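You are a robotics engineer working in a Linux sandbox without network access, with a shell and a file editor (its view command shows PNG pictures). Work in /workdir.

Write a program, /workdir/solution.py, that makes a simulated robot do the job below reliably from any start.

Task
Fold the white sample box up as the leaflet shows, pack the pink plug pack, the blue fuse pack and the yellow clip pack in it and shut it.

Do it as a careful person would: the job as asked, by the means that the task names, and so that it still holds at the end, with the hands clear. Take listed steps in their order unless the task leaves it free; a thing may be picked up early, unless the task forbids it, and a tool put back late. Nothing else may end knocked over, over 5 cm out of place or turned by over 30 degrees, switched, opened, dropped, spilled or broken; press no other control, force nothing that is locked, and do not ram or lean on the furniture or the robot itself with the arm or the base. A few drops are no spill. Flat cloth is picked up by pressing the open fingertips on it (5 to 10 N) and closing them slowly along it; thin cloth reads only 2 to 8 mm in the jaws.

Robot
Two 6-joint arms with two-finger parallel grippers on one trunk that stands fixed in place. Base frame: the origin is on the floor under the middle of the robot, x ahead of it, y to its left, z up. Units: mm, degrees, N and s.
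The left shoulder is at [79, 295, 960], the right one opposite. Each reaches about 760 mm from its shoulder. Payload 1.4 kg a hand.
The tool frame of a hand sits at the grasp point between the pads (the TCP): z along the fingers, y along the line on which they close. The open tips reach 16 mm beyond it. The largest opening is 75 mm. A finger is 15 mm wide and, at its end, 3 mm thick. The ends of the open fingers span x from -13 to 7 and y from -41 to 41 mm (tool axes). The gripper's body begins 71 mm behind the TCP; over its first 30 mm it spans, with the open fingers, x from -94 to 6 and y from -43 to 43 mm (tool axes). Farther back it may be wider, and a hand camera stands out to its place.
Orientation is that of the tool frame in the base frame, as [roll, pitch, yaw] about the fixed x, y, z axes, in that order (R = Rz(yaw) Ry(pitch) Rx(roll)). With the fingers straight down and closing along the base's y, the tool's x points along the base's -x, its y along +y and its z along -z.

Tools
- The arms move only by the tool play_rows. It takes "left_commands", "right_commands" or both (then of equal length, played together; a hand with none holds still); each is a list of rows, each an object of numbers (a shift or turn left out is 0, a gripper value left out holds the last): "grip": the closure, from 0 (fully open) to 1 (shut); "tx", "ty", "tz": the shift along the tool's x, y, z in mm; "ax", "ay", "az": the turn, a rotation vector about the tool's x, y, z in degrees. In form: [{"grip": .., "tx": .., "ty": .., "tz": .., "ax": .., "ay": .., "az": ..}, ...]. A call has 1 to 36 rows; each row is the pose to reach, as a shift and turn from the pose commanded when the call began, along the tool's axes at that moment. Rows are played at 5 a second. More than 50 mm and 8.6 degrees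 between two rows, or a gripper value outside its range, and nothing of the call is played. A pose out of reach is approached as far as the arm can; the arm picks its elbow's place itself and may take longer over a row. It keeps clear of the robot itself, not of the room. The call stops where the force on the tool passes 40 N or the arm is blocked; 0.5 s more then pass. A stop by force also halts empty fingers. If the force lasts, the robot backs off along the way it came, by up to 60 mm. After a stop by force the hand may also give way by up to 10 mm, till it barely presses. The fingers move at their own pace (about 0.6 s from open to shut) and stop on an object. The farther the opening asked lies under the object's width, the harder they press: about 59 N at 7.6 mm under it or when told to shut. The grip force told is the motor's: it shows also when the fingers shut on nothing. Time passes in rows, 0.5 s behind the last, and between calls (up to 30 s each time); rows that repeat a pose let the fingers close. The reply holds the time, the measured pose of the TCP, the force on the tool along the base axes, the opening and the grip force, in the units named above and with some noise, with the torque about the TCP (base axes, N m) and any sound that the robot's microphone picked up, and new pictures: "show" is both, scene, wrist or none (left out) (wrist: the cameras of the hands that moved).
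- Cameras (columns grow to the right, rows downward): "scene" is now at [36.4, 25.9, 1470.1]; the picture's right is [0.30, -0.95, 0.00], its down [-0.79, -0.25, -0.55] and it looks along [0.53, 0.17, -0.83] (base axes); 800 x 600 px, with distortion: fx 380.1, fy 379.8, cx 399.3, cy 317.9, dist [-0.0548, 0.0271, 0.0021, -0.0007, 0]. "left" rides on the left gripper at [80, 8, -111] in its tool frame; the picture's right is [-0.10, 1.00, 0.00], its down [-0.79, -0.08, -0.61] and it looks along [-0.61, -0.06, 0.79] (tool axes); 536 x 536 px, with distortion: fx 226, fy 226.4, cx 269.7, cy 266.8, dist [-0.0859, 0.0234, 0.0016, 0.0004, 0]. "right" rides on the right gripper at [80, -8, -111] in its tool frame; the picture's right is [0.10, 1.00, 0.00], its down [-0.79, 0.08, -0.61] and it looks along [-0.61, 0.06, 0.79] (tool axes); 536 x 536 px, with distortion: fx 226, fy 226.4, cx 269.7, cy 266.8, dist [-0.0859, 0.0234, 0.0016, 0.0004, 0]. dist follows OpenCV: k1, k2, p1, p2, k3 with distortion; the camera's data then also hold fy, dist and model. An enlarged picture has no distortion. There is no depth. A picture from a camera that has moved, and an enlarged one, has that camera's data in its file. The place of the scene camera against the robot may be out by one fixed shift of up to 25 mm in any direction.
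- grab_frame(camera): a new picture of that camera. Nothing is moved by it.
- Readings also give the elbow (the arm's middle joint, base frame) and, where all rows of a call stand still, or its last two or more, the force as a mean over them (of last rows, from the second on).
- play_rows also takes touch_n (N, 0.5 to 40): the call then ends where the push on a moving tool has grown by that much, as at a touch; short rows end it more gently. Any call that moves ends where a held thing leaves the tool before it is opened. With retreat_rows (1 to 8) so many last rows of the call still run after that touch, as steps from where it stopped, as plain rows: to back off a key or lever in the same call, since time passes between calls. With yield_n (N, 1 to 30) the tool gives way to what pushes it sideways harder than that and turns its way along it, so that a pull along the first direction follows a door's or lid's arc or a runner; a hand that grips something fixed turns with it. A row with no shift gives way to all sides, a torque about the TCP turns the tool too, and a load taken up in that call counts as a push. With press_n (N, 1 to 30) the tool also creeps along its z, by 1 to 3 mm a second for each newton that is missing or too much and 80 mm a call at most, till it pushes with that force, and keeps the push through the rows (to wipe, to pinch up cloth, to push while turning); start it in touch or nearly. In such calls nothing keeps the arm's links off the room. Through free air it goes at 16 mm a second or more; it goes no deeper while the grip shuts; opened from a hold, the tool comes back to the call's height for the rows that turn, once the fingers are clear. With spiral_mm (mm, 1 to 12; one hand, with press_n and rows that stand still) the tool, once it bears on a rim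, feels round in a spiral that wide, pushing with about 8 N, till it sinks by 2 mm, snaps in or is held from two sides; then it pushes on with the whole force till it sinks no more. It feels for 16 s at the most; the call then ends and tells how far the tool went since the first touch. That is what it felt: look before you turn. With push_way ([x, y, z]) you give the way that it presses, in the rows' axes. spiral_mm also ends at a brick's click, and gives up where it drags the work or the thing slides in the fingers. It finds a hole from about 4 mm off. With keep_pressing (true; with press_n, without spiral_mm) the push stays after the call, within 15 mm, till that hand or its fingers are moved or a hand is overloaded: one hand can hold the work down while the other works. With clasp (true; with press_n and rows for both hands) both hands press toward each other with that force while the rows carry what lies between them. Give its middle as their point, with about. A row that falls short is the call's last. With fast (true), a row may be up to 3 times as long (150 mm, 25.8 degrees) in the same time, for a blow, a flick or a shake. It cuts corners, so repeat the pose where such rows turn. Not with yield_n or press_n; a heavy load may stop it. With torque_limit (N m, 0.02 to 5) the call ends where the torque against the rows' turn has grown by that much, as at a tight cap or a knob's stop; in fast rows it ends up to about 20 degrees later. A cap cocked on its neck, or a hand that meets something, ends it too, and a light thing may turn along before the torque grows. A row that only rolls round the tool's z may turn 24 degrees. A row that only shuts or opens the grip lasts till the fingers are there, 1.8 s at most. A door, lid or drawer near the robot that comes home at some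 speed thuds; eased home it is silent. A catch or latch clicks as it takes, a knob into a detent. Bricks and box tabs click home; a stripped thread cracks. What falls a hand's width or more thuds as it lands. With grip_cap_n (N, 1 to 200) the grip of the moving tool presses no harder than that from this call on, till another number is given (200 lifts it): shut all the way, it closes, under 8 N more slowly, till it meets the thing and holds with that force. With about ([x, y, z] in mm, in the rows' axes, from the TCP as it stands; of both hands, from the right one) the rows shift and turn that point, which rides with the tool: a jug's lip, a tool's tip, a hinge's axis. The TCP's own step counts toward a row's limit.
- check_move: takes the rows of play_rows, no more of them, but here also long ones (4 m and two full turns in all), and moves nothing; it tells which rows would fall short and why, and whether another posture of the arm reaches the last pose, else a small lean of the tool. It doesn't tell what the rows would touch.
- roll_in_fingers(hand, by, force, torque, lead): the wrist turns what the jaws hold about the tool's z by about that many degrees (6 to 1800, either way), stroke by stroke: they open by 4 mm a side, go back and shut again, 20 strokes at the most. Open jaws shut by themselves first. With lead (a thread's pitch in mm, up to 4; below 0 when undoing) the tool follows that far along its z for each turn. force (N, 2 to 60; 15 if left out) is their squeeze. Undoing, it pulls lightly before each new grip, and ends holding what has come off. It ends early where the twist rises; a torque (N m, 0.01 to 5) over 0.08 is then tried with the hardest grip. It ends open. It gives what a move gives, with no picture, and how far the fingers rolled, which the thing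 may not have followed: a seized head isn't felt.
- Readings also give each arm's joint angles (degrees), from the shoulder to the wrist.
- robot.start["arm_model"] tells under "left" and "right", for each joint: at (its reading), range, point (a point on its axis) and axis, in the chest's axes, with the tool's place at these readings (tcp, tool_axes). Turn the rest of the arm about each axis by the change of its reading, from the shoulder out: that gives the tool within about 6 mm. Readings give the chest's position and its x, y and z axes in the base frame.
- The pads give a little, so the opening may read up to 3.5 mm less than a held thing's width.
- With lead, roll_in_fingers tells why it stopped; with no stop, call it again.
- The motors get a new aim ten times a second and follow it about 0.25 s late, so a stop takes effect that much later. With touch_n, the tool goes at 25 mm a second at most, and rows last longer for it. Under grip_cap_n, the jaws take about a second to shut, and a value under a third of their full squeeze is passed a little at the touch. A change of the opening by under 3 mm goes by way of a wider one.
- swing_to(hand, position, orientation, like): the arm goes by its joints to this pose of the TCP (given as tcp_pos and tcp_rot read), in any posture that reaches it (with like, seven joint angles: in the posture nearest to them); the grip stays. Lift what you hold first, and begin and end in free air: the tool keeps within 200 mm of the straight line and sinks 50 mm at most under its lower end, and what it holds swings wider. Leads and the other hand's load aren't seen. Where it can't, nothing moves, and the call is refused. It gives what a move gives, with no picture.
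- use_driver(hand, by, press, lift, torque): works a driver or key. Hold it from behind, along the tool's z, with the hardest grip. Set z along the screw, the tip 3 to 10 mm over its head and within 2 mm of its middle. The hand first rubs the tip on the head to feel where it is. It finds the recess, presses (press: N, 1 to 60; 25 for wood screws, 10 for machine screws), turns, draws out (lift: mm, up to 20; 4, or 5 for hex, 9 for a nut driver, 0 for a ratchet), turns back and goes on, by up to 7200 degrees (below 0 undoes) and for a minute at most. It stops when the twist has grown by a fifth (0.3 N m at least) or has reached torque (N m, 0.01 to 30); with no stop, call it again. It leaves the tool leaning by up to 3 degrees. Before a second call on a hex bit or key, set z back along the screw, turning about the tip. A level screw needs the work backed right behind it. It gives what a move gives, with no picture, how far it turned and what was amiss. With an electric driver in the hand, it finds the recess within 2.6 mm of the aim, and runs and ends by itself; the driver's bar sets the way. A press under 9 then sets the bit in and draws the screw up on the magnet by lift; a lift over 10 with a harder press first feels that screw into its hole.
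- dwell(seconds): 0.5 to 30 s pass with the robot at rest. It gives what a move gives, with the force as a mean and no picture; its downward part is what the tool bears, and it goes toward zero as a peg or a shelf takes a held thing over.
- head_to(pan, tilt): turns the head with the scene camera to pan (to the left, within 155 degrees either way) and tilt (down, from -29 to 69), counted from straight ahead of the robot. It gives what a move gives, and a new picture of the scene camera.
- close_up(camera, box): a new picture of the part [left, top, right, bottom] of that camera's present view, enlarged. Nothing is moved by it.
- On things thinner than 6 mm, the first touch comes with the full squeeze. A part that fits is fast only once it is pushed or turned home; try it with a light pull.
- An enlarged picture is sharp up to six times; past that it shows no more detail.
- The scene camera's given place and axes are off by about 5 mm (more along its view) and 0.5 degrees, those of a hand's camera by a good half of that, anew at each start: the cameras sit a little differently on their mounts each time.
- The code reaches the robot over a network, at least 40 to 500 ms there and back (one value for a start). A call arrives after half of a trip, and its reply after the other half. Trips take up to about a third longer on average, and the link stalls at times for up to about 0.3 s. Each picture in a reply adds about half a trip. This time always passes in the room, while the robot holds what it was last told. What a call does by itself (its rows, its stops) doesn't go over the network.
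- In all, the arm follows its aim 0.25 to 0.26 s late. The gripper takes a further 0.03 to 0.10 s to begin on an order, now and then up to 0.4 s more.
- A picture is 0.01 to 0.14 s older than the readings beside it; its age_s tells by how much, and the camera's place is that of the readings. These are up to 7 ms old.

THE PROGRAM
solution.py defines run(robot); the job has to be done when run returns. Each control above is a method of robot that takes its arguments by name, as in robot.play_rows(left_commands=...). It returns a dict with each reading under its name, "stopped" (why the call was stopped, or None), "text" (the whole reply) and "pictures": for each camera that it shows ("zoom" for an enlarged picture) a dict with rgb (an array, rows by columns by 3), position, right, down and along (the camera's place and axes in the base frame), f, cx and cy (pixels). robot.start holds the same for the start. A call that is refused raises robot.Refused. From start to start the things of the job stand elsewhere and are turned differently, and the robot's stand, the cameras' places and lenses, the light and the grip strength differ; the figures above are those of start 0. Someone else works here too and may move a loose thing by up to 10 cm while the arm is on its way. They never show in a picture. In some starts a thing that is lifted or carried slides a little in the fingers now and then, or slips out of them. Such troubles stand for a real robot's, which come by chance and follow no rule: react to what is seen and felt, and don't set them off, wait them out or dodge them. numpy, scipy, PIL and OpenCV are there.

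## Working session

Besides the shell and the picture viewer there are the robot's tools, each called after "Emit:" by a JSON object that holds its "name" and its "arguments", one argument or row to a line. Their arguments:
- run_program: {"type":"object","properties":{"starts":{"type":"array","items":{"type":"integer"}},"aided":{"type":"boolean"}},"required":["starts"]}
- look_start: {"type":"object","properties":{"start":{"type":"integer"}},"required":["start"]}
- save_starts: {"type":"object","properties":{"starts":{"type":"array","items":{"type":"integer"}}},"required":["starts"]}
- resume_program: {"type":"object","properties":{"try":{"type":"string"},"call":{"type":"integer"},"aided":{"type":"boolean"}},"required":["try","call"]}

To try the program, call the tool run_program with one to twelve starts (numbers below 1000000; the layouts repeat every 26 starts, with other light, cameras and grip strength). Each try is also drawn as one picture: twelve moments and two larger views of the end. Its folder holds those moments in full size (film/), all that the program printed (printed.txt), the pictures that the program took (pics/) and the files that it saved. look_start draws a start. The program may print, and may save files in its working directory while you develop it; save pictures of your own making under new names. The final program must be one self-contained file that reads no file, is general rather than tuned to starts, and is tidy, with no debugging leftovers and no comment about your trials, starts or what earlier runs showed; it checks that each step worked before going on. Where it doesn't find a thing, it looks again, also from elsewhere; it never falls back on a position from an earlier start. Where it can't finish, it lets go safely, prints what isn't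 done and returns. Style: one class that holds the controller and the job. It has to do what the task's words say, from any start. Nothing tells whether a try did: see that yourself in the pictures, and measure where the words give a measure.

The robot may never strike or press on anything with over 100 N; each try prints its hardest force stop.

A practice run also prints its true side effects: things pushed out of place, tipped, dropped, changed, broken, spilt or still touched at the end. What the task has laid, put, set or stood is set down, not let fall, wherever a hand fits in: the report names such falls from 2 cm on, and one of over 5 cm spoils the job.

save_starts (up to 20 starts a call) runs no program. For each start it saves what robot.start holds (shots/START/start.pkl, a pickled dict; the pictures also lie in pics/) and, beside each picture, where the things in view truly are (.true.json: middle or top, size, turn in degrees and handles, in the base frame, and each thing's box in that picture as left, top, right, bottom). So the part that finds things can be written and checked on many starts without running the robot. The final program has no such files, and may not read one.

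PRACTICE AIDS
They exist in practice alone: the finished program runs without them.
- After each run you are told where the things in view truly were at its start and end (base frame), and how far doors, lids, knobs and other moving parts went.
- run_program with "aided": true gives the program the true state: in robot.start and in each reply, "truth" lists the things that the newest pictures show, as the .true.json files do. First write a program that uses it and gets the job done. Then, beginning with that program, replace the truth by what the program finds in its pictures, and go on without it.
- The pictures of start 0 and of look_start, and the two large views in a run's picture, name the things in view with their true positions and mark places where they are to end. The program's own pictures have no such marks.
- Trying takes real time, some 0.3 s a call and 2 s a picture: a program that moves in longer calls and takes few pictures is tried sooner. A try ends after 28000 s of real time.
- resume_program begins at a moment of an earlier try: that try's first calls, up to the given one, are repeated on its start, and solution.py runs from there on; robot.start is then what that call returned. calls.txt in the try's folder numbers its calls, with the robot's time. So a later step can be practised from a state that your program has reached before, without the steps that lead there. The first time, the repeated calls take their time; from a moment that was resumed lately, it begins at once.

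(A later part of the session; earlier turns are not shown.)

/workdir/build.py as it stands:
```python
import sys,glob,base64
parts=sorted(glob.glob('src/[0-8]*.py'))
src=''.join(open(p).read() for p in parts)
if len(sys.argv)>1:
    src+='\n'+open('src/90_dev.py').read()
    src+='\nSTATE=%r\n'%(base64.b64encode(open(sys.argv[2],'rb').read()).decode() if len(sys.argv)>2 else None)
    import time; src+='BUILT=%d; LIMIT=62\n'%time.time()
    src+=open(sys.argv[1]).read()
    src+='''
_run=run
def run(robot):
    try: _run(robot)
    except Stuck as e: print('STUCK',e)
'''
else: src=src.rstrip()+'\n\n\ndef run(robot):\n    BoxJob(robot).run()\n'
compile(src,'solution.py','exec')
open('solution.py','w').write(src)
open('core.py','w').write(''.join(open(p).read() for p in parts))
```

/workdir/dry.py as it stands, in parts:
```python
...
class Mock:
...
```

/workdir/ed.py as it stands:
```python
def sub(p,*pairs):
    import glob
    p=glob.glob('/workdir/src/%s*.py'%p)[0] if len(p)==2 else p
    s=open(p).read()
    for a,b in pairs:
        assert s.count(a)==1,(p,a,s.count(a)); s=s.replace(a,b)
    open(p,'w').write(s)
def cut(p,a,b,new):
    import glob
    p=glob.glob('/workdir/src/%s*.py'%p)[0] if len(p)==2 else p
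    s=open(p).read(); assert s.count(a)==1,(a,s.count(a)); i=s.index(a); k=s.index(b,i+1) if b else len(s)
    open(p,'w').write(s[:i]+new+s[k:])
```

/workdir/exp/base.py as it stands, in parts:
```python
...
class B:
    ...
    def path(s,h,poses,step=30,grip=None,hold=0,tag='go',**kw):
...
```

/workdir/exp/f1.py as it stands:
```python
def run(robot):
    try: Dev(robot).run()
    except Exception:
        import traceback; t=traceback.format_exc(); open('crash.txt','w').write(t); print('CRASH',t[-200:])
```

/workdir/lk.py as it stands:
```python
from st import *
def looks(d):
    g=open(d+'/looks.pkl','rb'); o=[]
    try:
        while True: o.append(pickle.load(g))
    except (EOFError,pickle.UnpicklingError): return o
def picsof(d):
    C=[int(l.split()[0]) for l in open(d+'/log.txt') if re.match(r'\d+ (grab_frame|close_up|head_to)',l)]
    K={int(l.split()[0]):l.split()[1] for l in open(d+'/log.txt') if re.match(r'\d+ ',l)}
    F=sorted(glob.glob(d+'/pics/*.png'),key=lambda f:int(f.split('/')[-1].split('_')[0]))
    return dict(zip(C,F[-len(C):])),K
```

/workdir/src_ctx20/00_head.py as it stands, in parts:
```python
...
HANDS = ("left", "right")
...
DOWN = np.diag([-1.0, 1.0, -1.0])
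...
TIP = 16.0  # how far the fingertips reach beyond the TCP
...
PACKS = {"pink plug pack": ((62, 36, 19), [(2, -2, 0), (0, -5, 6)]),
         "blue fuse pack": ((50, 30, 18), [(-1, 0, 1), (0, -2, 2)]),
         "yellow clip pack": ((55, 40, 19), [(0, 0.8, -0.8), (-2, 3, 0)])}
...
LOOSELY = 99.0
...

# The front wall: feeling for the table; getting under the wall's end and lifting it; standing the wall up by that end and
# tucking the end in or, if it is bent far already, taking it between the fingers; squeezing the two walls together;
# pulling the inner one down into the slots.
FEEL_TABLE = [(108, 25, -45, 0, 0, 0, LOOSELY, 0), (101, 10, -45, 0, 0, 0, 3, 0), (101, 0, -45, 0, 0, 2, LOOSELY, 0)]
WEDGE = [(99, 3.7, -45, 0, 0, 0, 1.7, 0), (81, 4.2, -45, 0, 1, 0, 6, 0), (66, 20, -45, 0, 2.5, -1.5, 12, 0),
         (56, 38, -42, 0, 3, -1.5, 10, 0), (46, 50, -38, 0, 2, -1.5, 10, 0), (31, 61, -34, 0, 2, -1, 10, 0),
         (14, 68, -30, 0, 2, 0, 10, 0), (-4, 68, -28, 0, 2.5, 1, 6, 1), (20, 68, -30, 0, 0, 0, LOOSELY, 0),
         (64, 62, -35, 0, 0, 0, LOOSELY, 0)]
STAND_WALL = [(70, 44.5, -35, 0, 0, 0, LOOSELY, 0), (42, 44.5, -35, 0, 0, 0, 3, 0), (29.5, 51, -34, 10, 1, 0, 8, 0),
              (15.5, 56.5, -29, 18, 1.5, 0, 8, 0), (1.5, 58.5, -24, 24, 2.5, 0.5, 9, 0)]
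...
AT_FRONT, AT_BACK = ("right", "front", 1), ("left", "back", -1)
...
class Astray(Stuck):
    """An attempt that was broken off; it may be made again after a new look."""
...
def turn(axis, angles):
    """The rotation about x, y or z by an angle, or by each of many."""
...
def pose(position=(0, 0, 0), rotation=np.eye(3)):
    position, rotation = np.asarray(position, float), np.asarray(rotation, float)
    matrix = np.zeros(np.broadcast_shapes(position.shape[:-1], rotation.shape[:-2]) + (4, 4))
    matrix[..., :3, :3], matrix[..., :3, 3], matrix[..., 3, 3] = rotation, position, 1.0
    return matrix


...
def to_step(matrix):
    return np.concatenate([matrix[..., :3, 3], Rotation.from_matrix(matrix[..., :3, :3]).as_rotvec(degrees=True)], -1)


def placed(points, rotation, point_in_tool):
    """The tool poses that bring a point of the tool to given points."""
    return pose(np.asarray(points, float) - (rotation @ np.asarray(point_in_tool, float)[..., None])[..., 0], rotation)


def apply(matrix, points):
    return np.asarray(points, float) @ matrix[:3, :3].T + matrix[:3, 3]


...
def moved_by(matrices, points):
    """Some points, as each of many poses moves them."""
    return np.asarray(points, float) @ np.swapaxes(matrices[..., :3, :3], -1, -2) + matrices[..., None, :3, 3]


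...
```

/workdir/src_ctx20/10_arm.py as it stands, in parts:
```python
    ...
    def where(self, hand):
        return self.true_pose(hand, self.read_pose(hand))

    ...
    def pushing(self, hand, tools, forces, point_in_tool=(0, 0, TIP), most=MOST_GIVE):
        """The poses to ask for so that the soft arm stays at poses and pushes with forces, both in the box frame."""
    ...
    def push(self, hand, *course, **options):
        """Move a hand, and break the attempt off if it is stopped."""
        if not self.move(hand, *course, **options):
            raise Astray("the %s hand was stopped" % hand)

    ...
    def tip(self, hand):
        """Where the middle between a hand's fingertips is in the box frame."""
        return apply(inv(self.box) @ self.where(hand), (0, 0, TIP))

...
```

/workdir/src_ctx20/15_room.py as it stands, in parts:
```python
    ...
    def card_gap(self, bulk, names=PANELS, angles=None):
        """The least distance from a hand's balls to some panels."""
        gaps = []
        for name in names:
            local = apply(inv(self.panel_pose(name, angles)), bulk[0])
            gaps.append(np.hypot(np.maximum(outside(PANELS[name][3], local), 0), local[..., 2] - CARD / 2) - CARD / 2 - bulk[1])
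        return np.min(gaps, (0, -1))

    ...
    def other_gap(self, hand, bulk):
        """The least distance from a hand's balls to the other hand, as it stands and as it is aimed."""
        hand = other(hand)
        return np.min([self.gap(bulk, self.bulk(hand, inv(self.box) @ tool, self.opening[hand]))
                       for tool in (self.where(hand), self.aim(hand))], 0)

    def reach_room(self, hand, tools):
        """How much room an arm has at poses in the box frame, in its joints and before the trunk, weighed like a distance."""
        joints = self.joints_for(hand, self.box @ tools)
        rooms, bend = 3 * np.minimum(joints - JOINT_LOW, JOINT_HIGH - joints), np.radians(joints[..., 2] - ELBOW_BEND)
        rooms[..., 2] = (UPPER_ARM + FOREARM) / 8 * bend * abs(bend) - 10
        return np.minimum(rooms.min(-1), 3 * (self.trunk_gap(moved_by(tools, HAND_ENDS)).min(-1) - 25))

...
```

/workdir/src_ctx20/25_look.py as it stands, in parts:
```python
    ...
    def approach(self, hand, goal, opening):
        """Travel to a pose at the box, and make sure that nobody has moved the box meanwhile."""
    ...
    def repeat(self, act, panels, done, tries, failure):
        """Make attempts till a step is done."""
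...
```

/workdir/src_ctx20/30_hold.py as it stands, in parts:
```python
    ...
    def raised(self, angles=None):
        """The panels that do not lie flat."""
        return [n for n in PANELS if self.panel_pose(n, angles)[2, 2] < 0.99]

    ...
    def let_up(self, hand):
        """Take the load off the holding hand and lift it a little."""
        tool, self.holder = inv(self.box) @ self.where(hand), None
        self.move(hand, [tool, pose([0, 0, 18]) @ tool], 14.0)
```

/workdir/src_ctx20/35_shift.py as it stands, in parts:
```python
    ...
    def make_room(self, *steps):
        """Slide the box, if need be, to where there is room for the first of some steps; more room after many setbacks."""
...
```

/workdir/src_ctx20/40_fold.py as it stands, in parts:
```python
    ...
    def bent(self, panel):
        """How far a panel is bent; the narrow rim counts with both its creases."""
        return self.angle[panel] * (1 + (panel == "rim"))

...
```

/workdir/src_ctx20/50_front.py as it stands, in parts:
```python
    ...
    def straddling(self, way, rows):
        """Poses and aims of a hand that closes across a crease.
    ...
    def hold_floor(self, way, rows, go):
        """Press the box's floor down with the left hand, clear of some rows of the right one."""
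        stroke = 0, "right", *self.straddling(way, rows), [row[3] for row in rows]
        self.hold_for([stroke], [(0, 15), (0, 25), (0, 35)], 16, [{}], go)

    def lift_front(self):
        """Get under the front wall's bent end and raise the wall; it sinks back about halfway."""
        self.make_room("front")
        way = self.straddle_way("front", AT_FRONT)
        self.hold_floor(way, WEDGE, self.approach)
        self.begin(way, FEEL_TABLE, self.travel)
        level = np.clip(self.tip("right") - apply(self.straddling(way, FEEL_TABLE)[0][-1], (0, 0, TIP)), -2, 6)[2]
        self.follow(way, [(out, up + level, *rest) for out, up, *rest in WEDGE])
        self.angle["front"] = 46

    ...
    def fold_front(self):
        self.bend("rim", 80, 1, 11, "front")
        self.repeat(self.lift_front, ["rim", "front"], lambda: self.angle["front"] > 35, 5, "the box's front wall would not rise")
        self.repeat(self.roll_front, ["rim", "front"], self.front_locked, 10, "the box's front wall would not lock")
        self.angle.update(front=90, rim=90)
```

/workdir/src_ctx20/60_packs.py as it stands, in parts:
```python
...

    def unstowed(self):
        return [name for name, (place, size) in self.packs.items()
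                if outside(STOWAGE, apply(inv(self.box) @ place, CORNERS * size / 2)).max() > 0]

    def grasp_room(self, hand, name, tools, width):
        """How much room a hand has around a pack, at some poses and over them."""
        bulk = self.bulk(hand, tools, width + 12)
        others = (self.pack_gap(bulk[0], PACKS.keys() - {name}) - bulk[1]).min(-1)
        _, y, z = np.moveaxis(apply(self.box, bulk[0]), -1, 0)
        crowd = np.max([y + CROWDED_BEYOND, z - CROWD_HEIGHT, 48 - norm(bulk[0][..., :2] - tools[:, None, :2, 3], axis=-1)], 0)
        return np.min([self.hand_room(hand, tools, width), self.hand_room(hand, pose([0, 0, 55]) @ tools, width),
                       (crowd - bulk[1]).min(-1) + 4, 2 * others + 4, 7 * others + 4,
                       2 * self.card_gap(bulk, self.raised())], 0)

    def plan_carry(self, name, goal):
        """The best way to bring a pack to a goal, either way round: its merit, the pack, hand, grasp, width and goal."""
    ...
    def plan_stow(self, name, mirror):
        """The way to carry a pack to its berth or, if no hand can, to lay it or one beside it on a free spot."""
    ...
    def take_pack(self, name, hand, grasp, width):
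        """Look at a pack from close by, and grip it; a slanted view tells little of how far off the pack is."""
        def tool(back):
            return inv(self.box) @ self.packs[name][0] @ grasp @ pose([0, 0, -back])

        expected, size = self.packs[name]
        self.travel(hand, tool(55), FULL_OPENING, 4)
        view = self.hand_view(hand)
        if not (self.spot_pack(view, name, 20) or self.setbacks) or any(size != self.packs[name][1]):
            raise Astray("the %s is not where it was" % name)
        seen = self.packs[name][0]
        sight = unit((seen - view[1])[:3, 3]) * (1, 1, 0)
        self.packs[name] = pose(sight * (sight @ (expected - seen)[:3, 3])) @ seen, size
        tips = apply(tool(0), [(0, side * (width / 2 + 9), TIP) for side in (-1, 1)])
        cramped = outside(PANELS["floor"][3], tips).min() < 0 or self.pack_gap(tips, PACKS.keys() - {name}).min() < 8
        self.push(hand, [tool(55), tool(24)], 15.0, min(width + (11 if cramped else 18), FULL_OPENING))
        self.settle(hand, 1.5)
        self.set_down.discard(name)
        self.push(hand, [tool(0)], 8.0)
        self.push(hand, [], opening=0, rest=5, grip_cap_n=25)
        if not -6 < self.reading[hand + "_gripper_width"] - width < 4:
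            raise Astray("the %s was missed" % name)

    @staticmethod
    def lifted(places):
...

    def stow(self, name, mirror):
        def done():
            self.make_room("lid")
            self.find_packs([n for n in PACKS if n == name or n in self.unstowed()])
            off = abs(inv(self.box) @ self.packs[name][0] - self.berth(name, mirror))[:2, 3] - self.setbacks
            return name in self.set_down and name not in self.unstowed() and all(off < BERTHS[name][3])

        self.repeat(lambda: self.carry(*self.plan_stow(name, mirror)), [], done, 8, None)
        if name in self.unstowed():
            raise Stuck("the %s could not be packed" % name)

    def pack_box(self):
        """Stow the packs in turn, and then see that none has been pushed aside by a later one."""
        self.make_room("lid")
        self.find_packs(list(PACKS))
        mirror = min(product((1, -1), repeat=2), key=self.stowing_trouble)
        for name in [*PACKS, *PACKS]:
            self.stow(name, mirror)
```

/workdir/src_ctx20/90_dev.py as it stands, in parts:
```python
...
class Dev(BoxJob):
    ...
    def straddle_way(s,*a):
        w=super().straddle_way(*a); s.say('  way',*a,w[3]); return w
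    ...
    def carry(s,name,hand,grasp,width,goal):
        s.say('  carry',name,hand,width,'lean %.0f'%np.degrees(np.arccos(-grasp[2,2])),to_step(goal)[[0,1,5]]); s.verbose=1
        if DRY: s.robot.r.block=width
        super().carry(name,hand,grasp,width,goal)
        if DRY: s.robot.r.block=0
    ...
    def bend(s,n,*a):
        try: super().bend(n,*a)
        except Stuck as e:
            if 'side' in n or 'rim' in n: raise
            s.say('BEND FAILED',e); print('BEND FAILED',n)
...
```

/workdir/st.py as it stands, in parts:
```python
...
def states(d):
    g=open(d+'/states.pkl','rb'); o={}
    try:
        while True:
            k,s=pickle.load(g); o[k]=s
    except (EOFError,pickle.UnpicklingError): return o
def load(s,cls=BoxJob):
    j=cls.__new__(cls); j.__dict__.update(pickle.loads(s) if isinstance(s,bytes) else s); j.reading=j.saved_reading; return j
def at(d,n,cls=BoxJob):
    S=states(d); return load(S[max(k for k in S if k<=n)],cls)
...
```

```bash
cd /workdir; cat > /tmp/e.py <<'E'
from ed import *
sub('00',
 ('''STAND_WALL = [''','''WEDGE_DEEP = [*WEDGE[:2], (57, 12, -45, 0, 1, -1, 8, 0), (44, 22, -45, 0, 2, -2.5, 9, 0), (33, 33, -43, 0, 3, -3, 9, 0),
              (20, 41, -40, 0, 4.2, -2, 9, 0), (9, 44, -35, 0, 4.8, -0.8, 8, 0), (1, 44, -30, 0, 5, 0, 5, 3),
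              (20, 42, -35, 0, 1, 0, LOOSELY, 0), (68, 42, -40, 0, 0, 0, LOOSELY, 0)]
STAND_WALL = ['''),
 ('''# The front wall: feeling for the table; getting under the wall's end and lifting it; standing the wall up by that end and
# tucking the end in or, if it is bent far already, taking it between the fingers; squeezing the two walls together;
# pulling the inner one down into the slots.''',
  '''# The front wall: feeling for the table; getting under the wall's end, or on under the wall, and lifting it; standing the
# wall up by that end and tucking the end in or, if it is bent far already, taking it between the fingers; squeezing the two
# walls together; pulling the inner one down into the slots.'''))
sub('50',
 ('''        """Get under the front wall's bent end and raise the wall; it sinks back about halfway."""
        self.make_room("front")
        way = self.straddle_way("front", AT_FRONT)
        self.hold_floor(way, WEDGE, self.approach)''',
  '''        """Get under the front wall's bent end and raise the wall; it sinks back about halfway.

        The fingers would slide off a steeply bent end, so they then go on under the wall itself.
        """
        self.make_room("front")
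        way, rows = self.straddle_way("front", AT_FRONT), WEDGE_DEEP if self.bent("rim") > 31 - 5 * self.setbacks else WEDGE
        self.hold_floor(way, rows, self.approach)'''),
 ('for out, up, *rest in WEDGE])','for out, up, *rest in rows])'),
 ('self.bend("rim", 80, 1, 11, "front")','self.bend("rim", 80, 1, 13, "front")'),
 ('> 35, 5, "the','> 35, 7, "the'))
sub('60',
 ('''    def unstowed(self):''','''    def unstowed(self, by=0):'''),
 ('''CORNERS * size / 2)).max() > 0]''','''CORNERS * size / 2)).max() > by]'''),
 ('''        """How much room a hand has around a pack, at some poses and over them."""
        bulk = self.bulk(hand, tools, width + 12)
''','''        """How much room a hand has around a pack, at some poses and over them; none if card is between its fingers."""
        bulk = self.bulk(hand, tools, width + 12)
        between = moved_by(tools, [(0, y, 6) for y in np.linspace(-1, 1, 19) * (width / 2 + 3)]), 1.0
'''),
 ('''                       2 * self.card_gap(bulk, self.raised())], 0)''',
  '''                       2 * self.card_gap(bulk, self.raised()) - 50 * (self.card_gap(between, self.raised()) < 0)], 0)'''),
 ('''    def stow(self, name, mirror):
        def done():''','''    def drag_pack(self, name, goal):
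        """Slide a pack over the box's floor to a goal, with the fingertips on its top."""
        top = apply(inv(self.box) @ self.packs[name][0], (0, 0, self.packs[name][1][2] / 2))
        spin, lean = (a.ravel() for a in np.meshgrid(range(0, 360, 30), range(-16, 33, 8)))
        tools = placed(top, turn("z", spin) @ turn("y", -lean) @ DOWN, (0, 0, TIP))
        merits = np.array([np.minimum(self.grasp_room(hand, name, tools, 4), 12) - 0.1 * abs(lean) for hand in HANDS])
        hand, tool = HANDS[merits.max(1).argmax()], tools[merits.max(0).argmax()]
        self.approach(hand, pose([0, 0, 30]) @ tool, 14)
        aim = self.pushing(hand, tool, (0, 0, -2.5))
        self.push(hand, [tool, aim], 8.0)
        end = self.tip(hand) + goal[:3, 3] - top
        for _ in range(6):
            short = (end - self.tip(hand)) * (1, 1, 0)
            if norm(short) > 2:
                aim = pose(np.clip(0.8 * short, -8, 8)) @ aim
                self.push(hand, [aim], 4.0)
        self.let_up(hand)

    def stow(self, name, mirror, slack):
        """Bring a pack to its berth; one that lies in the box with no room for the fingers beside it is dragged."""
        def act():
            berth = self.berth(name, mirror)
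            laid_in = name in self.set_down and name not in self.unstowed(12)
            if laid_in and self.setbacks % 4 < 3 and self.plan_carry(name, berth)[0] < 0:
                self.drag_pack(name, berth)
            else:
                self.carry(*self.plan_stow(name, mirror))

        def done():'''),
 ('''[:2, 3] - self.setbacks
''','''[:2, 3] - self.setbacks - slack
'''),
 ('''        self.repeat(lambda: self.carry(*self.plan_stow(name, mirror)), [], done, 8, None)
        if name in self.unstowed():''','''        self.repeat(act, [], done, 8, None)
        if name in self.unstowed(4):'''),
 ('''        for name in [*PACKS, *PACKS]:
            self.stow(name, mirror)''','''        for slack, name in product((0, 20), PACKS):
            self.stow(name, mirror, slack)'''))
E
PYTHONPATH=$PYTHONPATH:. python3 /tmp/e.py; grep -n 'stow\|FORCE\|LIMIT' src/90_dev.py exp/f1.py dry.py; cat st.py | head -60
```

```text
src/90_dev.py:111:        if LIMIT*60<time.time()-BUILT<4*3600: raise Stuck('wall clock limit')
src/90_dev.py:147:    def stow(s,*a):
src/90_dev.py:148:        try: super().stow(*a)
src/90_dev.py:160:        if FORCE and ear.startswith(('near','far')[s.lot()//2%2]):
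src/90_dev.py:161:            hand, crease, flip, tilt = s.straddle_way("lid", AT_BACK); s.say('FORCED EAR',ear,s.angle[ear])
src/90_dev.py:166:        if FORCE and not s.forced and s.lot()%2==0:
src/90_dev.py:167:            s.forced=1; s.say('FORCED LID')
src/90_dev.py:175:DRY=False; FORCE=True
import glob
open('/workdir/core.py','w').write(''.join(open(p).read() for p in sorted(glob.glob('/workdir/src/[0-8]*.py'))))
from core import *
import pickle,re,json,time,sys
np.set_printoptions(precision=1,suppress=True,linewidth=200)
def short(n): return ''.join(w[0] for w in n.split()).upper() if ' ' in n else n
def states(d):
    g=open(d+'/states.pkl','rb'); o={}
    try:
        while True:
            k,s=pickle.load(g); o[k]=s
    except (EOFError,pickle.UnpicklingError): return o
def load(s,cls=BoxJob):
    j=cls.__new__(cls); j.__dict__.update(pickle.loads(s) if isinstance(s,bytes) else s); j.reading=j.saved_reading; return j
def at(d,n,cls=BoxJob):
    S=states(d); return load(S[max(k for k in S if k<=n)],cls)
def pic(d,n):
    C=[int(l.split()[0]) for l in open(d+'/log.txt') if re.match(r'\d+ (grab_frame|close_up|head_to)',l)]; F=sorted(glob.glob(d+'/pics/*.png'),key=lambda f:int(f.split('/')[-1].split('_')[0]))
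    f=F[-len(C):][C.index(n)]; p=json.load(open(f[:-3]+'json')); p['rgb']=cv2.imread(f)[...,::-1]; return p,f.split('_')[-1][:-4]
def draw(j,view,f=None,span=1.5):
    im=np.ascontiguousarray(view[0]['rgb'][...,::-1]); P=j.box_edges(view,span)[0]
    for u in j.project(view[0],view[1],apply(j.box,P.mean(1))): cv2.circle(im,(int(u[0]*16),int(u[1]*16)),20,(0,0,255),-1,cv2.LINE_AA,4)
    if f: cv2.imwrite(f,im)
    return im
```

```bash
cd /workdir; cat > /tmp/e.py <<'E'
from ed import *
sub('50',
 ('''        self.make_room("front")
        way, rows = self.straddle_way("front", AT_FRONT), WEDGE_DEEP if self.bent("rim") > 31 - 5 * self.setbacks else WEDGE
''','''        rows = WEDGE_DEEP if self.bent("rim") > 31 - 5 * self.setbacks else WEDGE
        if self.setbacks > 1 and self.angle["front"] < 10:
            self.bend("rim", 80, 1, 18, "front")
        self.make_room("front")
        way = self.straddle_way("front", AT_FRONT)
'''),
 ('''        The fingers would slide off a steeply bent end, so they then go on under the wall itself.
''','''        The fingers would slide off a steep end, so they then go on under the wall itself; too flat an end is bent anew.
'''))
sub('60',
 ('''        self.set_down.discard(name)
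        self.push(hand, [tool(0)], 8.0)''','''        self.push(hand, [tool(0)], 8.0)'''),
 ('''            raise Astray("the %s was missed" % name)
''','''            raise Astray("the %s was missed" % name)
        self.set_down.discard(name)
'''))
E
PYTHONPATH=$PYTHONPATH:. python3 /tmp/e.py; cat > /tmp/f.py <<'E'
from lk import *
for d,n,name in (('083_start234',514,'pink plug pack'),('083_start234',529,'pink plug pack'),('079_start131',538,'pink plug pack'),('078_start104',558,'yellow clip pack'),('078_start110',574,'yellow clip pack')):
    d='runs/'+d
    j=at(d,n); 
    m=re.findall(r'# (\d+)   pack %s +(?:20 )?\(array\(\[([^\]]*)\]'%name[:4],open(d+'/log.txt').read())
    for nm in PACKS:
        m=[x for x in re.findall(r'# (\d+)   pack %s +\(array\(\[([^\]]*)\]'%nm[:4],open(d+'/log.txt').read()) if int(x[0])<=n][-1]
        x,y,a=map(float,m[1].split(',')); j.packs[nm]=(j.box@pose([x,y,12.5],turn('z',a)),j.packs[nm][1])
    loc=inv(j.box)@j.packs[name][0]
    mir=min(product((1,-1),repeat=2),key=lambda m:norm((j.berth(name,m)-loc)[:2,3])+0*m[1]) if n!=529 else (1,1)
    t=time.time(); p=j.plan_carry(name,j.berth(name,mir))
    print(d,n,loc[:2,3],mir,round(p[0],1),p[2],p[4],to_step(p[5])[[0,1,5]],j.unstowed(),round(time.time()-t,2))
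E
OMP_NUM_THREADS=1 PYTHONPATH=$PYTHONPATH:. python3 /tmp/f.py; sed -n 1,60p dry.py
```

```text
runs/083_start234 514 [32.6 31.1] (1, 1) -9.9 left 36 [ 25.  25. 180.] ['pink plug pack'] 0.13
runs/083_start234 529 [37.3 -0.8] (1, 1) -10.3 left 36 [ 25.  25. 180.] ['pink plug pack'] 0.12
runs/079_start131 538 [33.4 25.6] (1, 1) -0.6 left 36 [ 25.  25. 180.] ['pink plug pack', 'blue fuse pack', 'yellow clip pack'] 0.13
runs/078_start104 558 [-44.   -2.3] (1, 1) 2.9 left 55 [-35.  -8. -90.] ['yellow clip pack'] 0.18
runs/078_start110 574 [-44.4   3.7] (1, -1) -5.0 left 55 [-35.  15. -90.] ['yellow clip pack'] 0.35
# dry run of the dev build against a mock robot: catches crashes and row limits
import os,sys,pickle,base64,numpy as np,time
sys.path.insert(0,'/workdir')
import solution as S
from solution import *
start=pickle.load(open('/workdir/shots/7/start.pkl','rb'))
os.makedirs('/tmp/dry',exist_ok=True); os.chdir('/tmp/dry')
class Mock:
    Refused=EOFError; block=0
    def __init__(s):
        s.start=start; st=pickle.loads(base64.b64decode(STATE)) if STATE else None
        s.r=dict(st['saved_reading'] if st else start); s.t=0
        s.cmd=dict(st['command']) if st else {h:pose(start[h+'_tcp_pos'],Rotation.from_euler('xyz',start[h+'_tcp_rot'],degrees=True).as_matrix()) for h in HANDS}
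    def out(s,**k):
        for h in HANDS:
            s.r[h+'_tcp_pos']=s.cmd[h][:3,3].tolist(); s.r[h+'_tcp_rot']=Rotation.from_matrix(s.cmd[h][:3,:3]).as_euler('xyz',degrees=True).tolist()
        tr=[dict(name='white sample box '+n,now=45.,centre=[458,42,751],yaw=-5) for n in TN]
        return dict(s.r,text='',stopped=None,truth=tr,clock=round(s.t,1),**k)
    def play_rows(s,**k):
        for h in HANDS:
            rows=k.get(h+'_commands')
            if not rows: continue
            assert 1<=len(rows)<=36; last=np.eye(4); s.t+=len(rows)/5+.7
            for r in rows:
                P=from_step([r[a] for a in ('tx','ty','tz','ax','ay','az')]); d=to_step(inv(last)@P); last=P
                assert norm(d[:3])<50 and norm(d[3:])<8.6 and 0<=r['grip']<=1,(d,r)
            s.cmd[h]=s.cmd[h]@last; s.r[h+'_gripper_width']=max(s.block,75*(1-r['grip']))
        return s.out()
    def swing_to(s,hand,position,orientation,**k):
        s.cmd[hand]=pose(position,Rotation.from_euler('xyz',orientation,degrees=True).as_matrix()); return s.out()
    def dwell(s,seconds): assert .5<=seconds<=30; s.t+=seconds; return s.out()
    def grab_frame(s,camera): return s.out(pictures={camera:dict(start['pictures'][camera])})
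    def head_to(s,**k): return s.grab_frame('scene')
    def close_up(s,camera,box): return s.out(pictures={'zoom':dict(start['pictures'][camera])})
S.DRY=True
t=time.time(); S.run(Mock()); print('dry ok %.0fs'%(time.time()-t))
if len(sys.argv)>1: os.system("grep '^#' log.txt | grep -E '%s' | cut -c1-170"%sys.argv[1])
```

```bash
cd /workdir; cat > /tmp/e.py <<'E'
from ed import *
sub('60',
 ('''        hand, tool = HANDS[merits.max(1).argmax()], tools[merits.max(0).argmax()]
''','''        hand, tool = list(product(HANDS, tools))[np.argmax(merits)]
'''),
 ('''merits = np.array([np.minimum(self.grasp_room(hand, name, tools, 4), 12) - 0.1 * abs(lean) for hand in HANDS])''',
  '''merits = [np.minimum(self.grasp_room(hand, name, tools, 4), 12) - 0.1 * abs(lean) for hand in HANDS]'''),
 ('self.plan_carry(name, berth)[0] < 0:','self.plan_carry(name, berth)[0] < -4:'))
sub('90',('FORCE=True','FORCE=False'))
E
PYTHONPATH=$PYTHONPATH:. python3 /tmp/e.py; python3 build.py exp/f1.py; cat > /tmp/f.py <<'E'
import os,sys,pickle,base64,numpy as np,time,glob,re
sys.path.insert(0,'/workdir')
exec(open('/workdir/dry.py').read().split('S.DRY=True')[0])
S.DRY=True; S.LIMIT=9999
np.set_printoptions(precision=1,suppress=True,linewidth=200)
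def state(d,n):
    g=open('/workdir/runs/'+d+'/states.pkl','rb'); o=None
    try:
        while True:
            k,s=pickle.load(g)
            if k<=n: o=s
    except Exception: return o
STATE=base64.b64encode(state('083_start234',513)).decode()
j=Dev(Mock(),STATE)
for nm,(x,y,a) in zip(PACKS,((32.6,31.1,178),(24,-22,0),(-33,-11,90))): j.packs[nm]=(j.box@pose([x,y,12.5],turn('z',a)),j.packs[nm][1]); j.set_down.add(nm)
mv=j.move
def move(h,*a,**k):
    r=mv(h,*a,**k); T=inv(j.box)@j.where(h); b=j.bulk(h,T,j.opening[h]); print(h,j.tip(h),T[:3,2],round(j.opening[h]),'gap %.1f low %.1f reach %.0f'%(j.card_gap(b,j.raised()),(b[0][:,2]-b[1]).min(),j.reach_room(h,T)),'other %.0f'%j.other_gap(h,b)); return r
j.move=move
j.drag_pack('pink plug pack',j.berth('pink plug pack',(1,1)))
print()
STATE=base64.b64encode(state('083_start232',323)).decode()
j=Dev(Mock(),STATE); mv=j.move; j.move=move; j.setbacks=2; print(j.angle)
j.lift_front()
way=j.straddle_way('front',AT_FRONT); T=j.straddling(way,WEDGE_DEEP)[0]
for t,row in zip(T,WEDGE_DEEP):
    b=j.bulk('right',t,0)
    out=[]
    for rim in (12,20,30):
        # least front angle at which the card clears the hand
        f=[a for a in range(100,-1,-1) if j.card_gap(b,['front','rim','inner'],dict(front=a,rim=rim))<0][:1]
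        if f:
            g=[j.card_gap((b[0][k:k+1],b[1][k:k+1]),['front','rim','inner'],dict(front=f[0],rim=rim)) for k in range(len(b[1]))]
            c=b[0][np.argmin(g)]; out.append((f[0],round(np.hypot(c[1]+61.5,c[2]))))
    print(row[:3],out)
E
OMP_NUM_THREADS=1 python3 /tmp/f.py
```

```text
left [32.  31.2 48.8] [-0.  0. -1.] 14 gap 16.6 low 48.7 reach 27 other 429
left [32.5 31.1 51.4] [-0.  0. -1.] 14 gap 17.7 low 51.3 reach 28 other 429
left [27.7 31.6 10.8] [-0.  0. -1.] 14 gap 0.0 low 10.5 reach 34 other 433
left [23.3 26.3 14.4] [-0.  0. -1.] 14 gap 6.1 low 14.2 reach 40 other 428
left [21.  25.6 14.8] [-0.  0. -1.] 14 gap 8.2 low 14.7 reach 42 other 427
left [22.8 25.3 36.9] [-0.  0. -1.] 14 gap 20.3 low 36.8 reach 38 other 425

{'floor': 0.0, 'front': np.float64(1.75), 'rim': np.float64(20.0), 'inner': 0.0, 'back': 0.0, 'lid': 0.0, 'flap': 0.0, 'far side': np.float64(76.0), 'far front ear': np.float64(83.25), 'far back ear': np.float64(95.25), 'far wing': 0.0, 'near side': np.float64(78.75), 'near front ear': np.float64(84.0), 'near back ear': np.float64(90.75), 'near wing': 0.0}
left [ 3.  21.4 17.5] [ 0.3 -0.3 -0.9] 0 gap 17.6 low 15.0 reach 198 other 450
left [ 5.  21.2 19.7] [ 0.3 -0.3 -0.9] 0 gap 19.9 low 17.1 reach 197 other 450
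left [-67.3  60.9 -45.6] [ 0.1 -0.2 -1. ] 0 gap -13.1 low -46.6 reach 204 other 457
right [   4.7 -170.9   24.1] [ 0.5  0.6 -0.6] 0 gap 25.0 low 20.7 reach 126 other 187
right [   5.9 -171.6   26.7] [ 0.5  0.6 -0.6] 0 gap 25.0 low 23.2 reach 126 other 188
right [   6.9 -164.7   10.6] [ 0.5  0.6 -0.6] 0 gap 27.0 low 7.1 reach 124 other 185
right [  -3.7 -170.   -14.3] [ 0.5  0.6 -0.7] 0 gap 43.2 low -17.5 reach 127 other 198
right [   8.5 -162.     6. ] [ 0.5  0.6 -0.6] 0 gap 27.6 low 2.5 reach 123 other 184
right [   6.3 -162.7    4.1] [ 0.5  0.6 -0.6] 0 gap 29.3 low 0.7 reach 125 other 185
right [   5.9 -139.5    6.7] [ 0.5  0.6 -0.6] 0 gap 9.0 low 3.3 reach 121 other 163
right [  11.7 -115.7   23.9] [ 0.5  0.6 -0.6] 0 gap 1.5 low 20.3 reach 114 other 135
right [   6.1 -120.    16.3] [ 0.5  0.6 -0.6] 0 gap -4.4 low 12.7 reach 120 other 141
right [ 12.4 -96.4  44.3] [ 0.5  0.7 -0.6] 0 gap 24.3 low 40.5 reach 114 other 111
right [   6.9 -102.9   37.1] [ 0.5  0.7 -0.6] 0 gap 15.7 low 33.3 reach 120 other 119
right [   6.5 -106.3   36. ] [ 0.5  0.7 -0.6] 0 gap 13.4 low 32.2 reach 122 other 122
right [   6.3 -107.2   36. ] [ 0.5  0.7 -0.6] 0 gap 13.2 low 32.2 reach 122 other 123
right [  7.4 -87.3  57.1] [ 0.5  0.7 -0.6] 0 gap 27.4 low 53.3 reach 115 other 100
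right [  6.3 -87.4  56.7] [ 0.5  0.7 -0.6] 0 gap 28.1 low 52.8 reach 116 other 100
right [  6.2 -87.4  56.7] [ 0.5  0.7 -0.6] 0 gap 28.2 low 52.8 reach 116 other 100
right [  6.2 -87.4  56.7] [ 0.5  0.7 -0.6] 0 gap 28.2 low 52.8 reach 116 other 100
Traceback (most recent call last):
  File "/tmp/f.py", line 24, in <module>
    j.lift_front()
    ~~~~~~~~~~~~^^
  File "/workdir/solution.py", line 1604, in lift_front
    self.follow(way, [(out, up + level, *rest) for out, up, *rest in rows])
    ~~~~~~~~~~~^^^^^^^^^^^^^^^^^^^^^^^^^^^^^^^^^^^^^^^^^^^^^^^^^^^^^^^^^^^^
  File "/workdir/solution.py", line 2212, in follow
    r=super().follow(way,rows,**k)
  File "/workdir/solution.py", line 1558, in follow
    raise Astray("something was in the %s hand's way" % hand)
solution.Astray: something was in the right hand's way
```

```bash
cd /workdir; sed -i 's/^j.lift_front()$//; s/^j.drag_pack.*$//' /tmp/f.py; OMP_NUM_THREADS=1 python3 /tmp/f.py | tail -11
```

```text
{'floor': 0.0, 'front': np.float64(1.75), 'rim': np.float64(20.0), 'inner': 0.0, 'back': 0.0, 'lid': 0.0, 'flap': 0.0, 'far side': np.float64(76.0), 'far front ear': np.float64(83.25), 'far back ear': np.float64(95.25), 'far wing': 0.0, 'near side': np.float64(78.75), 'near front ear': np.float64(84.0), 'near back ear': np.float64(90.75), 'near wing': 0.0}
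(99, 3.7, -45) []
(81, 4.2, -45) [(0, 92)]
(57, 12, -45) [(20, 91), (11, 91)]
(44, 22, -45) [(33, 95), (27, 51), (24, 51)]
(33, 33, -43) [(48, 49), (47, 49), (45, 49)]
(20, 41, -40) [(67, 48), (66, 48), (65, 48)]
(9, 44, -35) [(82, 47), (81, 47), (80, 47)]
(1, 44, -30) [(92, 46), (92, 46), (92, 46)]
(20, 42, -35) [(68, 49), (66, 49), (65, 49)]
(68, 42, -40) [(25, 94), (16, 89), (3, 81)]
```

```bash
cd /workdir; OMP_NUM_THREADS=1 OPENBLAS_NUM_THREADS=1 python3 dry2.py 0 10; python3 build.py; cp solution.py final_084.py; awk 'length>130' solution.py; python3 -m pyflakes solution.py 2>&1 | head; python3 -c "import solution; print(solution.run)"; grep -n 'open(\|import \|^class \|^def ' solution.py; tail -8 solution.py; wc -l solution.py
```

```text
0: NS43 (NS top22 l0) FS-11 SLIDE[-36, -105, 0] >20 FS20 FBE27 NBE27 FFE27 NFE27 rim27 front12 tilt8 front12 tilt8 NW27 FW27 flap27 lid-9 SLIDE[0, -15, 6] >11 lid11 p5l lid11 b-3l lid11 y2l lid11 tilt32 tilt-24 tilt32 tilt-24 || end [422. 114. -18.] edge+56 29s sim998 
10: NS75 FS75 FBE56 NBE34 FFE41 NFE14 rim41 front20 tilt8 front20 tilt8 NW56 FW75 flap75 lid36 p7l lid36 b3r lid36 y4r lid36 tilt12 tilt-8 tilt12 tilt-8 || end [363. 131.  -7.] edge+101 25s sim915 
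python3.13: No module named pyflakes
<function run at 0x7f9dddf6a3e0>
6:from functools import cache
7:from itertools import product
9:import cv2
10:import numpy as np
11:from numpy.linalg import inv, norm
12:from scipy.ndimage import map_coordinates
13:from scipy.optimize import least_squares
14:from scipy.spatial.distance import cdist
15:from scipy.spatial.transform import Rotation
95:def by_outer_tip(out, up, roll, opening, *others):
99:def by_flap(back, rise, flap, off, opening, *others):
191:class Stuck(Exception):
195:class Astray(Stuck):
199:def other(hand):
203:def turn(axis, angles):
213:def pose(position=(0, 0, 0), rotation=np.eye(3)):
220:def from_step(step):
226:def to_step(matrix):
230:def placed(points, rotation, point_in_tool):
235:def apply(matrix, points):
239:def unit(vectors):
244:def moved_by(matrices, points):
249:def borders(outline):
256:def outside(outline, points):
262:def apart(one, other):
272:class BoxJob:
2094:def run(robot):
                print("Stopped: %s. Not done: %s." % (why, ", ".join(name for name, _ in steps)))
                return
            steps.pop(0)
        print("The box is folded, packed and shut.")


def run(robot):
    BoxJob(robot).run()
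2095 solution.py
```

Emit:
{"name": "run_program", "arguments": {
  "starts": [301,303,305,307,309,311,313,315,317,319,321,323],
  "aided": false
}}

```text
start 301: the program ran to its end; ended at 1916 s after 641 calls; force stops 0; side effects: none; picture: runs/084_start301/film.png
truly, at the start (base frame, mm): white sample box middle [495.0, 173.0, 751.0], turned 32.0 degrees; pink plug pack middle [459.0, -107.0, 759.0], turned 171.0 degrees; white sample box inside top [494.0, 174.0, 753.0], turned 32.0 degrees; blue fuse pack middle [470.0, -21.0, 759.0], turned 97.0 degrees; yellow clip pack middle [555.0, -126.0, 759.0], turned -107.0 degrees; orange pilot light middle [440.0, -440.0, 789.0], turned -90.0 degrees; white sample box left back ear middle [372.0, 193.0, 751.0], turned to 0.0 degrees (shut 90.0, open 0.0); white sample box left side middle [416.0, 123.0, 751.0], turned to 0.0 degrees (shut 90.0, open 0.0); white sample box left lid wing middle [337.0, 267.0, 751.0], turned to 0.0 degrees (shut 90.0, open 0.0); white sample box back wall middle [450.0, 243.0, 751.0], turned to -0.0 degrees (shut 90.0, open 0.0); white sample box left front ear middle [462.0, 51.0, 751.0], turned to -0.0 degrees (shut 90.0, open 0.0); white sample box lid middle [408.0, 309.0, 751.0], turned to -0.0 degrees (shut 90.0, open 0.0); red trial plug middle [455.0, -280.0, 794.0], turned -90.0 degrees; pin fit test work board middle [510.0, -440.0, 765.0], turned -90.0 degrees; white sample box lid flap middle [369.0, 371.0, 751.0], turned to 0.0 degrees (shut 90.0, open 0.0); white sample box front wall middle [539.0, 103.0, 751.0], turned to -0.0 degrees (shut 90.0, open 0.0)
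truly, at the end (base frame, mm): white sample box middle [464.0, 111.0, 751.0], turned 22.0 degrees; pink plug pack middle [478.0, 140.0, 762.0], turned -162.0 degrees; white sample box inside top [463.0, 113.0, 753.0], turned 22.0 degrees; blue fuse pack middle [497.0, 94.0, 762.0], turned 21.0 degrees; yellow clip pack middle [434.0, 86.0, 762.0], turned 113.0 degrees; orange pilot light middle [440.0, -440.0, 789.0], turned -90.0 degrees; red trial plug middle [455.0, -280.0, 794.0], turned -90.0 degrees; white sample box back wall middle [441.0, 170.0, 773.0], turned to 87.0 degrees (shut 90.0, open 0.0); white sample box left back ear middle [398.0, 148.0, 773.0], turned to 89.4 degrees (shut 90.0, open 0.0); white sample box right back ear middle [486.0, 183.0, 773.0], turned to 89.4 degrees (shut 90.0, open 0.0); pin fit test work board middle [510.0, -440.0, 765.0], turned -90.0 degrees; blue trial plug middle [455.0, -215.0, 794.0], turned -90.0 degrees; white sample box lid middle [461.0, 118.0, 795.0], turned to 92.1 degrees (shut 90.0, open 0.0); white sample box left lid wing middle [401.0, 91.0, 780.0], turned to 92.5 degrees (shut 90.0, open 0.0); white sample box left side middle [397.0, 85.0, 773.0], turned to 89.0 degrees (shut 90.0, open 0.0); white sample box right lid wing middle [523.0, 140.0, 780.0], turned to 94.7 degrees (shut 90.0, open 0.0)
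truly, parts that move: white sample box left back ear turns from 90 (shut) to 0 (open) degrees: 0 at the start, -0.2 to 159.5 on the way, 89.4 at the end; white sample box left side turns from 90 (shut) to 0 (open) degrees: 0 at the start, 0 to 133.2 on the way, 89 at the end; white sample box left lid wing turns from 90 (shut) to 0 (open) degrees: 0 at the start, 0 to 157 on the way, 92.5 at the end; white sample box back wall turns from 90 (shut) to 0 (open) degrees: -0 at the start, -0.3 to 90.7 on the way, 87 at the end; white sample box left front ear turns from 90 (shut) to 0 (open) degrees: -0 at the start, -0.1 to 148.5 on the way, 89.5 at the end; white sample box lid turns from 90 (shut) to 0 (open) degrees: -0 at the start, -0.1 to 92.1 on the way, 92.1 at the end; white sample box lid flap turns from 90 (shut) to 0 (open) degrees: 0 at the start, 0 to 106.1 on the way, 87.2 at the end; white sample box front wall turns from 90 (shut) to 0 (open) degrees: -0 at the start, -0 to 90.6 on the way, 89.3 at the end
Broke an attempt off: the left hand was stopped
The box is folded, packed and shut.

start 303: the program ran to its end; ended at 1702 s after 584 calls; force stops 2, the hardest at 41 N; side effects: none; picture: runs/084_start303/film.png
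truly, at the start (base frame, mm): white sample box middle [498.0, 146.0, 751.0], turned -8.0 degrees; pink plug pack middle [551.0, -184.0, 759.0], turned -8.0 degrees; white sample box inside top [498.0, 148.0, 753.0], turned -8.0 degrees; blue fuse pack middle [454.0, -61.0, 759.0], turned -87.0 degrees; yellow clip pack middle [581.0, -92.0, 759.0], turned -107.0 degrees; white sample box left side middle [406.0, 159.0, 751.0], turned to -0.0 degrees (shut 90.0, open 0.0); white sample box left back ear middle [418.0, 241.0, 751.0], turned to 0.0 degrees (shut 90.0, open 0.0); white sample box left front ear middle [394.0, 75.0, 751.0], turned to -0.0 degrees (shut 90.0, open 0.0); white sample box left lid wing middle [439.0, 320.0, 751.0], turned to 0.0 degrees (shut 90.0, open 0.0); white sample box back wall middle [510.0, 229.0, 751.0], turned to -0.0 degrees (shut 90.0, open 0.0); white sample box front wall middle [486.0, 64.0, 751.0], turned to -0.0 degrees (shut 90.0, open 0.0); white sample box wall top middle [483.0, 39.0, 751.0], turned to -0.0 degrees (shut 90.0, open 0.0); white sample box lid middle [521.0, 306.0, 751.0], turned to -0.0 degrees (shut 90.0, open 0.0); blue trial plug middle [455.0, -265.0, 794.0], turned -90.0 degrees; white sample box inner wall middle [479.0, 15.0, 751.0], turned to 0.0 degrees (shut 90.0, open 0.0); white sample box right side middle [590.0, 133.0, 751.0], turned to -0.0 degrees (shut 90.0, open 0.0)
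truly, at the end (base frame, mm): white sample box middle [417.0, 136.0, 751.0], turned 2.0 degrees; pink plug pack middle [389.0, 114.0, 762.0], turned 1.0 degrees; white sample box inside top [417.0, 137.0, 753.0], turned 2.0 degrees; blue fuse pack middle [389.0, 164.0, 762.0], turned 180.0 degrees; yellow clip pack middle [451.0, 154.0, 762.0], turned 92.0 degrees; orange pilot light middle [440.0, -490.0, 789.0], turned -90.0 degrees; white sample box left back ear middle [367.0, 193.0, 773.0], turned to 89.4 degrees (shut 90.0, open 0.0); white sample box back wall middle [415.0, 198.0, 773.0], turned to 87.0 degrees (shut 90.0, open 0.0); red trial plug middle [455.0, -330.0, 794.0], turned -90.0 degrees; white sample box right back ear middle [462.0, 196.0, 773.0], turned to 89.4 degrees (shut 90.0, open 0.0); white sample box lid middle [416.0, 143.0, 795.0], turned to 92.3 degrees (shut 90.0, open 0.0); white sample box left lid wing middle [350.0, 138.0, 779.0], turned to 92.2 degrees (shut 90.0, open 0.0); white sample box left side middle [345.0, 133.0, 773.0], turned to 89.0 degrees (shut 90.0, open 0.0); blue trial plug middle [455.0, -265.0, 794.0], turned -90.0 degrees; white sample box right lid wing middle [483.0, 142.0, 779.0], turned to 92.1 degrees (shut 90.0, open 0.0); pin fit test work board middle [510.0, -490.0, 765.0], turned -90.0 degrees
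truly, parts that move: white sample box left side turns from 90 (shut) to 0 (open) degrees: -0 at the start, -0 to 130.7 on the way, 89 at the end; white sample box left back ear turns from 90 (shut) to 0 (open) degrees: 0 at the start, 0 to 162.9 on the way, 89.4 at the end; white sample box left front ear turns from 90 (shut) to 0 (open) degrees: -0 at the start, -0 to 141.3 on the way, 89.5 at the end; white sample box left lid wing turns from 90 (shut) to 0 (open) degrees: 0 at the start, 0 to 157.2 on the way, 92.2 at the end; white sample box back wall turns from 90 (shut) to 0 (open) degrees: -0 at the start, -0.2 to 90.8 on the way, 87 at the end; white sample box front wall turns from 90 (shut) to 0 (open) degrees: -0 at the start, -0 to 90.7 on the way, 89.3 at the end; white sample box wall top turns from 90 (shut) to 0 (open) degrees: -0 at the start, -0 to 98 on the way, 83.7 at the end; white sample box lid turns from 90 (shut) to 0 (open) degrees: -0 at the start, -0.3 to 92.3 on the way, 92.3 at the end
Broke an attempt off: the left hand was stopped
Broke an attempt off: the left hand was stopped
Broke an attempt off: the left hand was stopped
The box is folded, packed and shut.

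start 305: the program ran to its end; ended at 1749 s after 585 calls; force stops 1, the hardest at 40 N; side effects: none; picture: runs/084_start305/film.png
truly, at the start (base frame, mm): white sample box middle [426.0, 41.0, 751.0], turned -6.0 degrees; pink plug pack middle [372.0, -187.0, 759.0], turned 91.0 degrees; white sample box inside top [426.0, 43.0, 753.0], turned -6.0 degrees; blue fuse pack middle [457.0, -180.0, 759.0], turned -77.0 degrees; yellow clip pack middle [287.0, -220.0, 759.0], turned 70.0 degrees; blue trial plug middle [355.0, -315.0, 794.0], turned -90.0 degrees; white sample box left side middle [333.0, 52.0, 751.0], turned to -0.0 degrees (shut 90.0, open 0.0); red trial plug middle [355.0, -380.0, 794.0], turned -90.0 degrees; white sample box left back ear middle [343.0, 134.0, 751.0], turned to 0.0 degrees (shut 90.0, open 0.0); white sample box left front ear middle [324.0, -33.0, 751.0], turned to -0.0 degrees (shut 90.0, open 0.0); white twin adaptor middle [457.0, -350.0, 786.0], turned -90.0 degrees; white sample box inner wall middle [411.0, -91.0, 751.0], turned to 0.0 degrees (shut 90.0, open 0.0); white sample box wall top middle [414.0, -66.0, 751.0], turned to -0.0 degrees (shut 90.0, open 0.0); white sample box back wall middle [435.0, 124.0, 751.0], turned to -0.0 degrees (shut 90.0, open 0.0); white sample box left lid wing middle [362.0, 213.0, 751.0], turned to 0.0 degrees (shut 90.0, open 0.0); white sample box front wall middle [417.0, -41.0, 751.0], turned to -0.0 degrees (shut 90.0, open 0.0)
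truly, at the end (base frame, mm): white sample box middle [423.0, 34.0, 751.0], turned 2.0 degrees; pink plug pack middle [399.0, 13.0, 762.0], turned -1.0 degrees; white sample box inside top [423.0, 36.0, 753.0], turned 2.0 degrees; blue fuse pack middle [398.0, 61.0, 762.0], turned 2.0 degrees; yellow clip pack middle [459.0, 48.0, 762.0], turned 92.0 degrees; red trial plug middle [355.0, -380.0, 794.0], turned -90.0 degrees; blue trial plug middle [355.0, -315.0, 794.0], turned -90.0 degrees; orange pilot light middle [340.0, -540.0, 789.0], turned -90.0 degrees; white twin adaptor middle [457.0, -350.0, 786.0], turned -90.0 degrees; pin fit test work board middle [410.0, -540.0, 765.0], turned -90.0 degrees; pin fit tester middle [458.0, -540.0, 780.0], turned -90.0 degrees; white sample box left back ear middle [373.0, 91.0, 773.0], turned to 89.4 degrees (shut 90.0, open 0.0); white sample box back wall middle [421.0, 97.0, 773.0], turned to 87.0 degrees (shut 90.0, open 0.0); white sample box right back ear middle [468.0, 94.0, 773.0], turned to 89.4 degrees (shut 90.0, open 0.0); white sample box lid middle [422.0, 41.0, 796.0], turned to 91.8 degrees (shut 90.0, open 0.0); white sample box left lid wing middle [357.0, 36.0, 780.0], turned to 94.0 degrees (shut 90.0, open 0.0)
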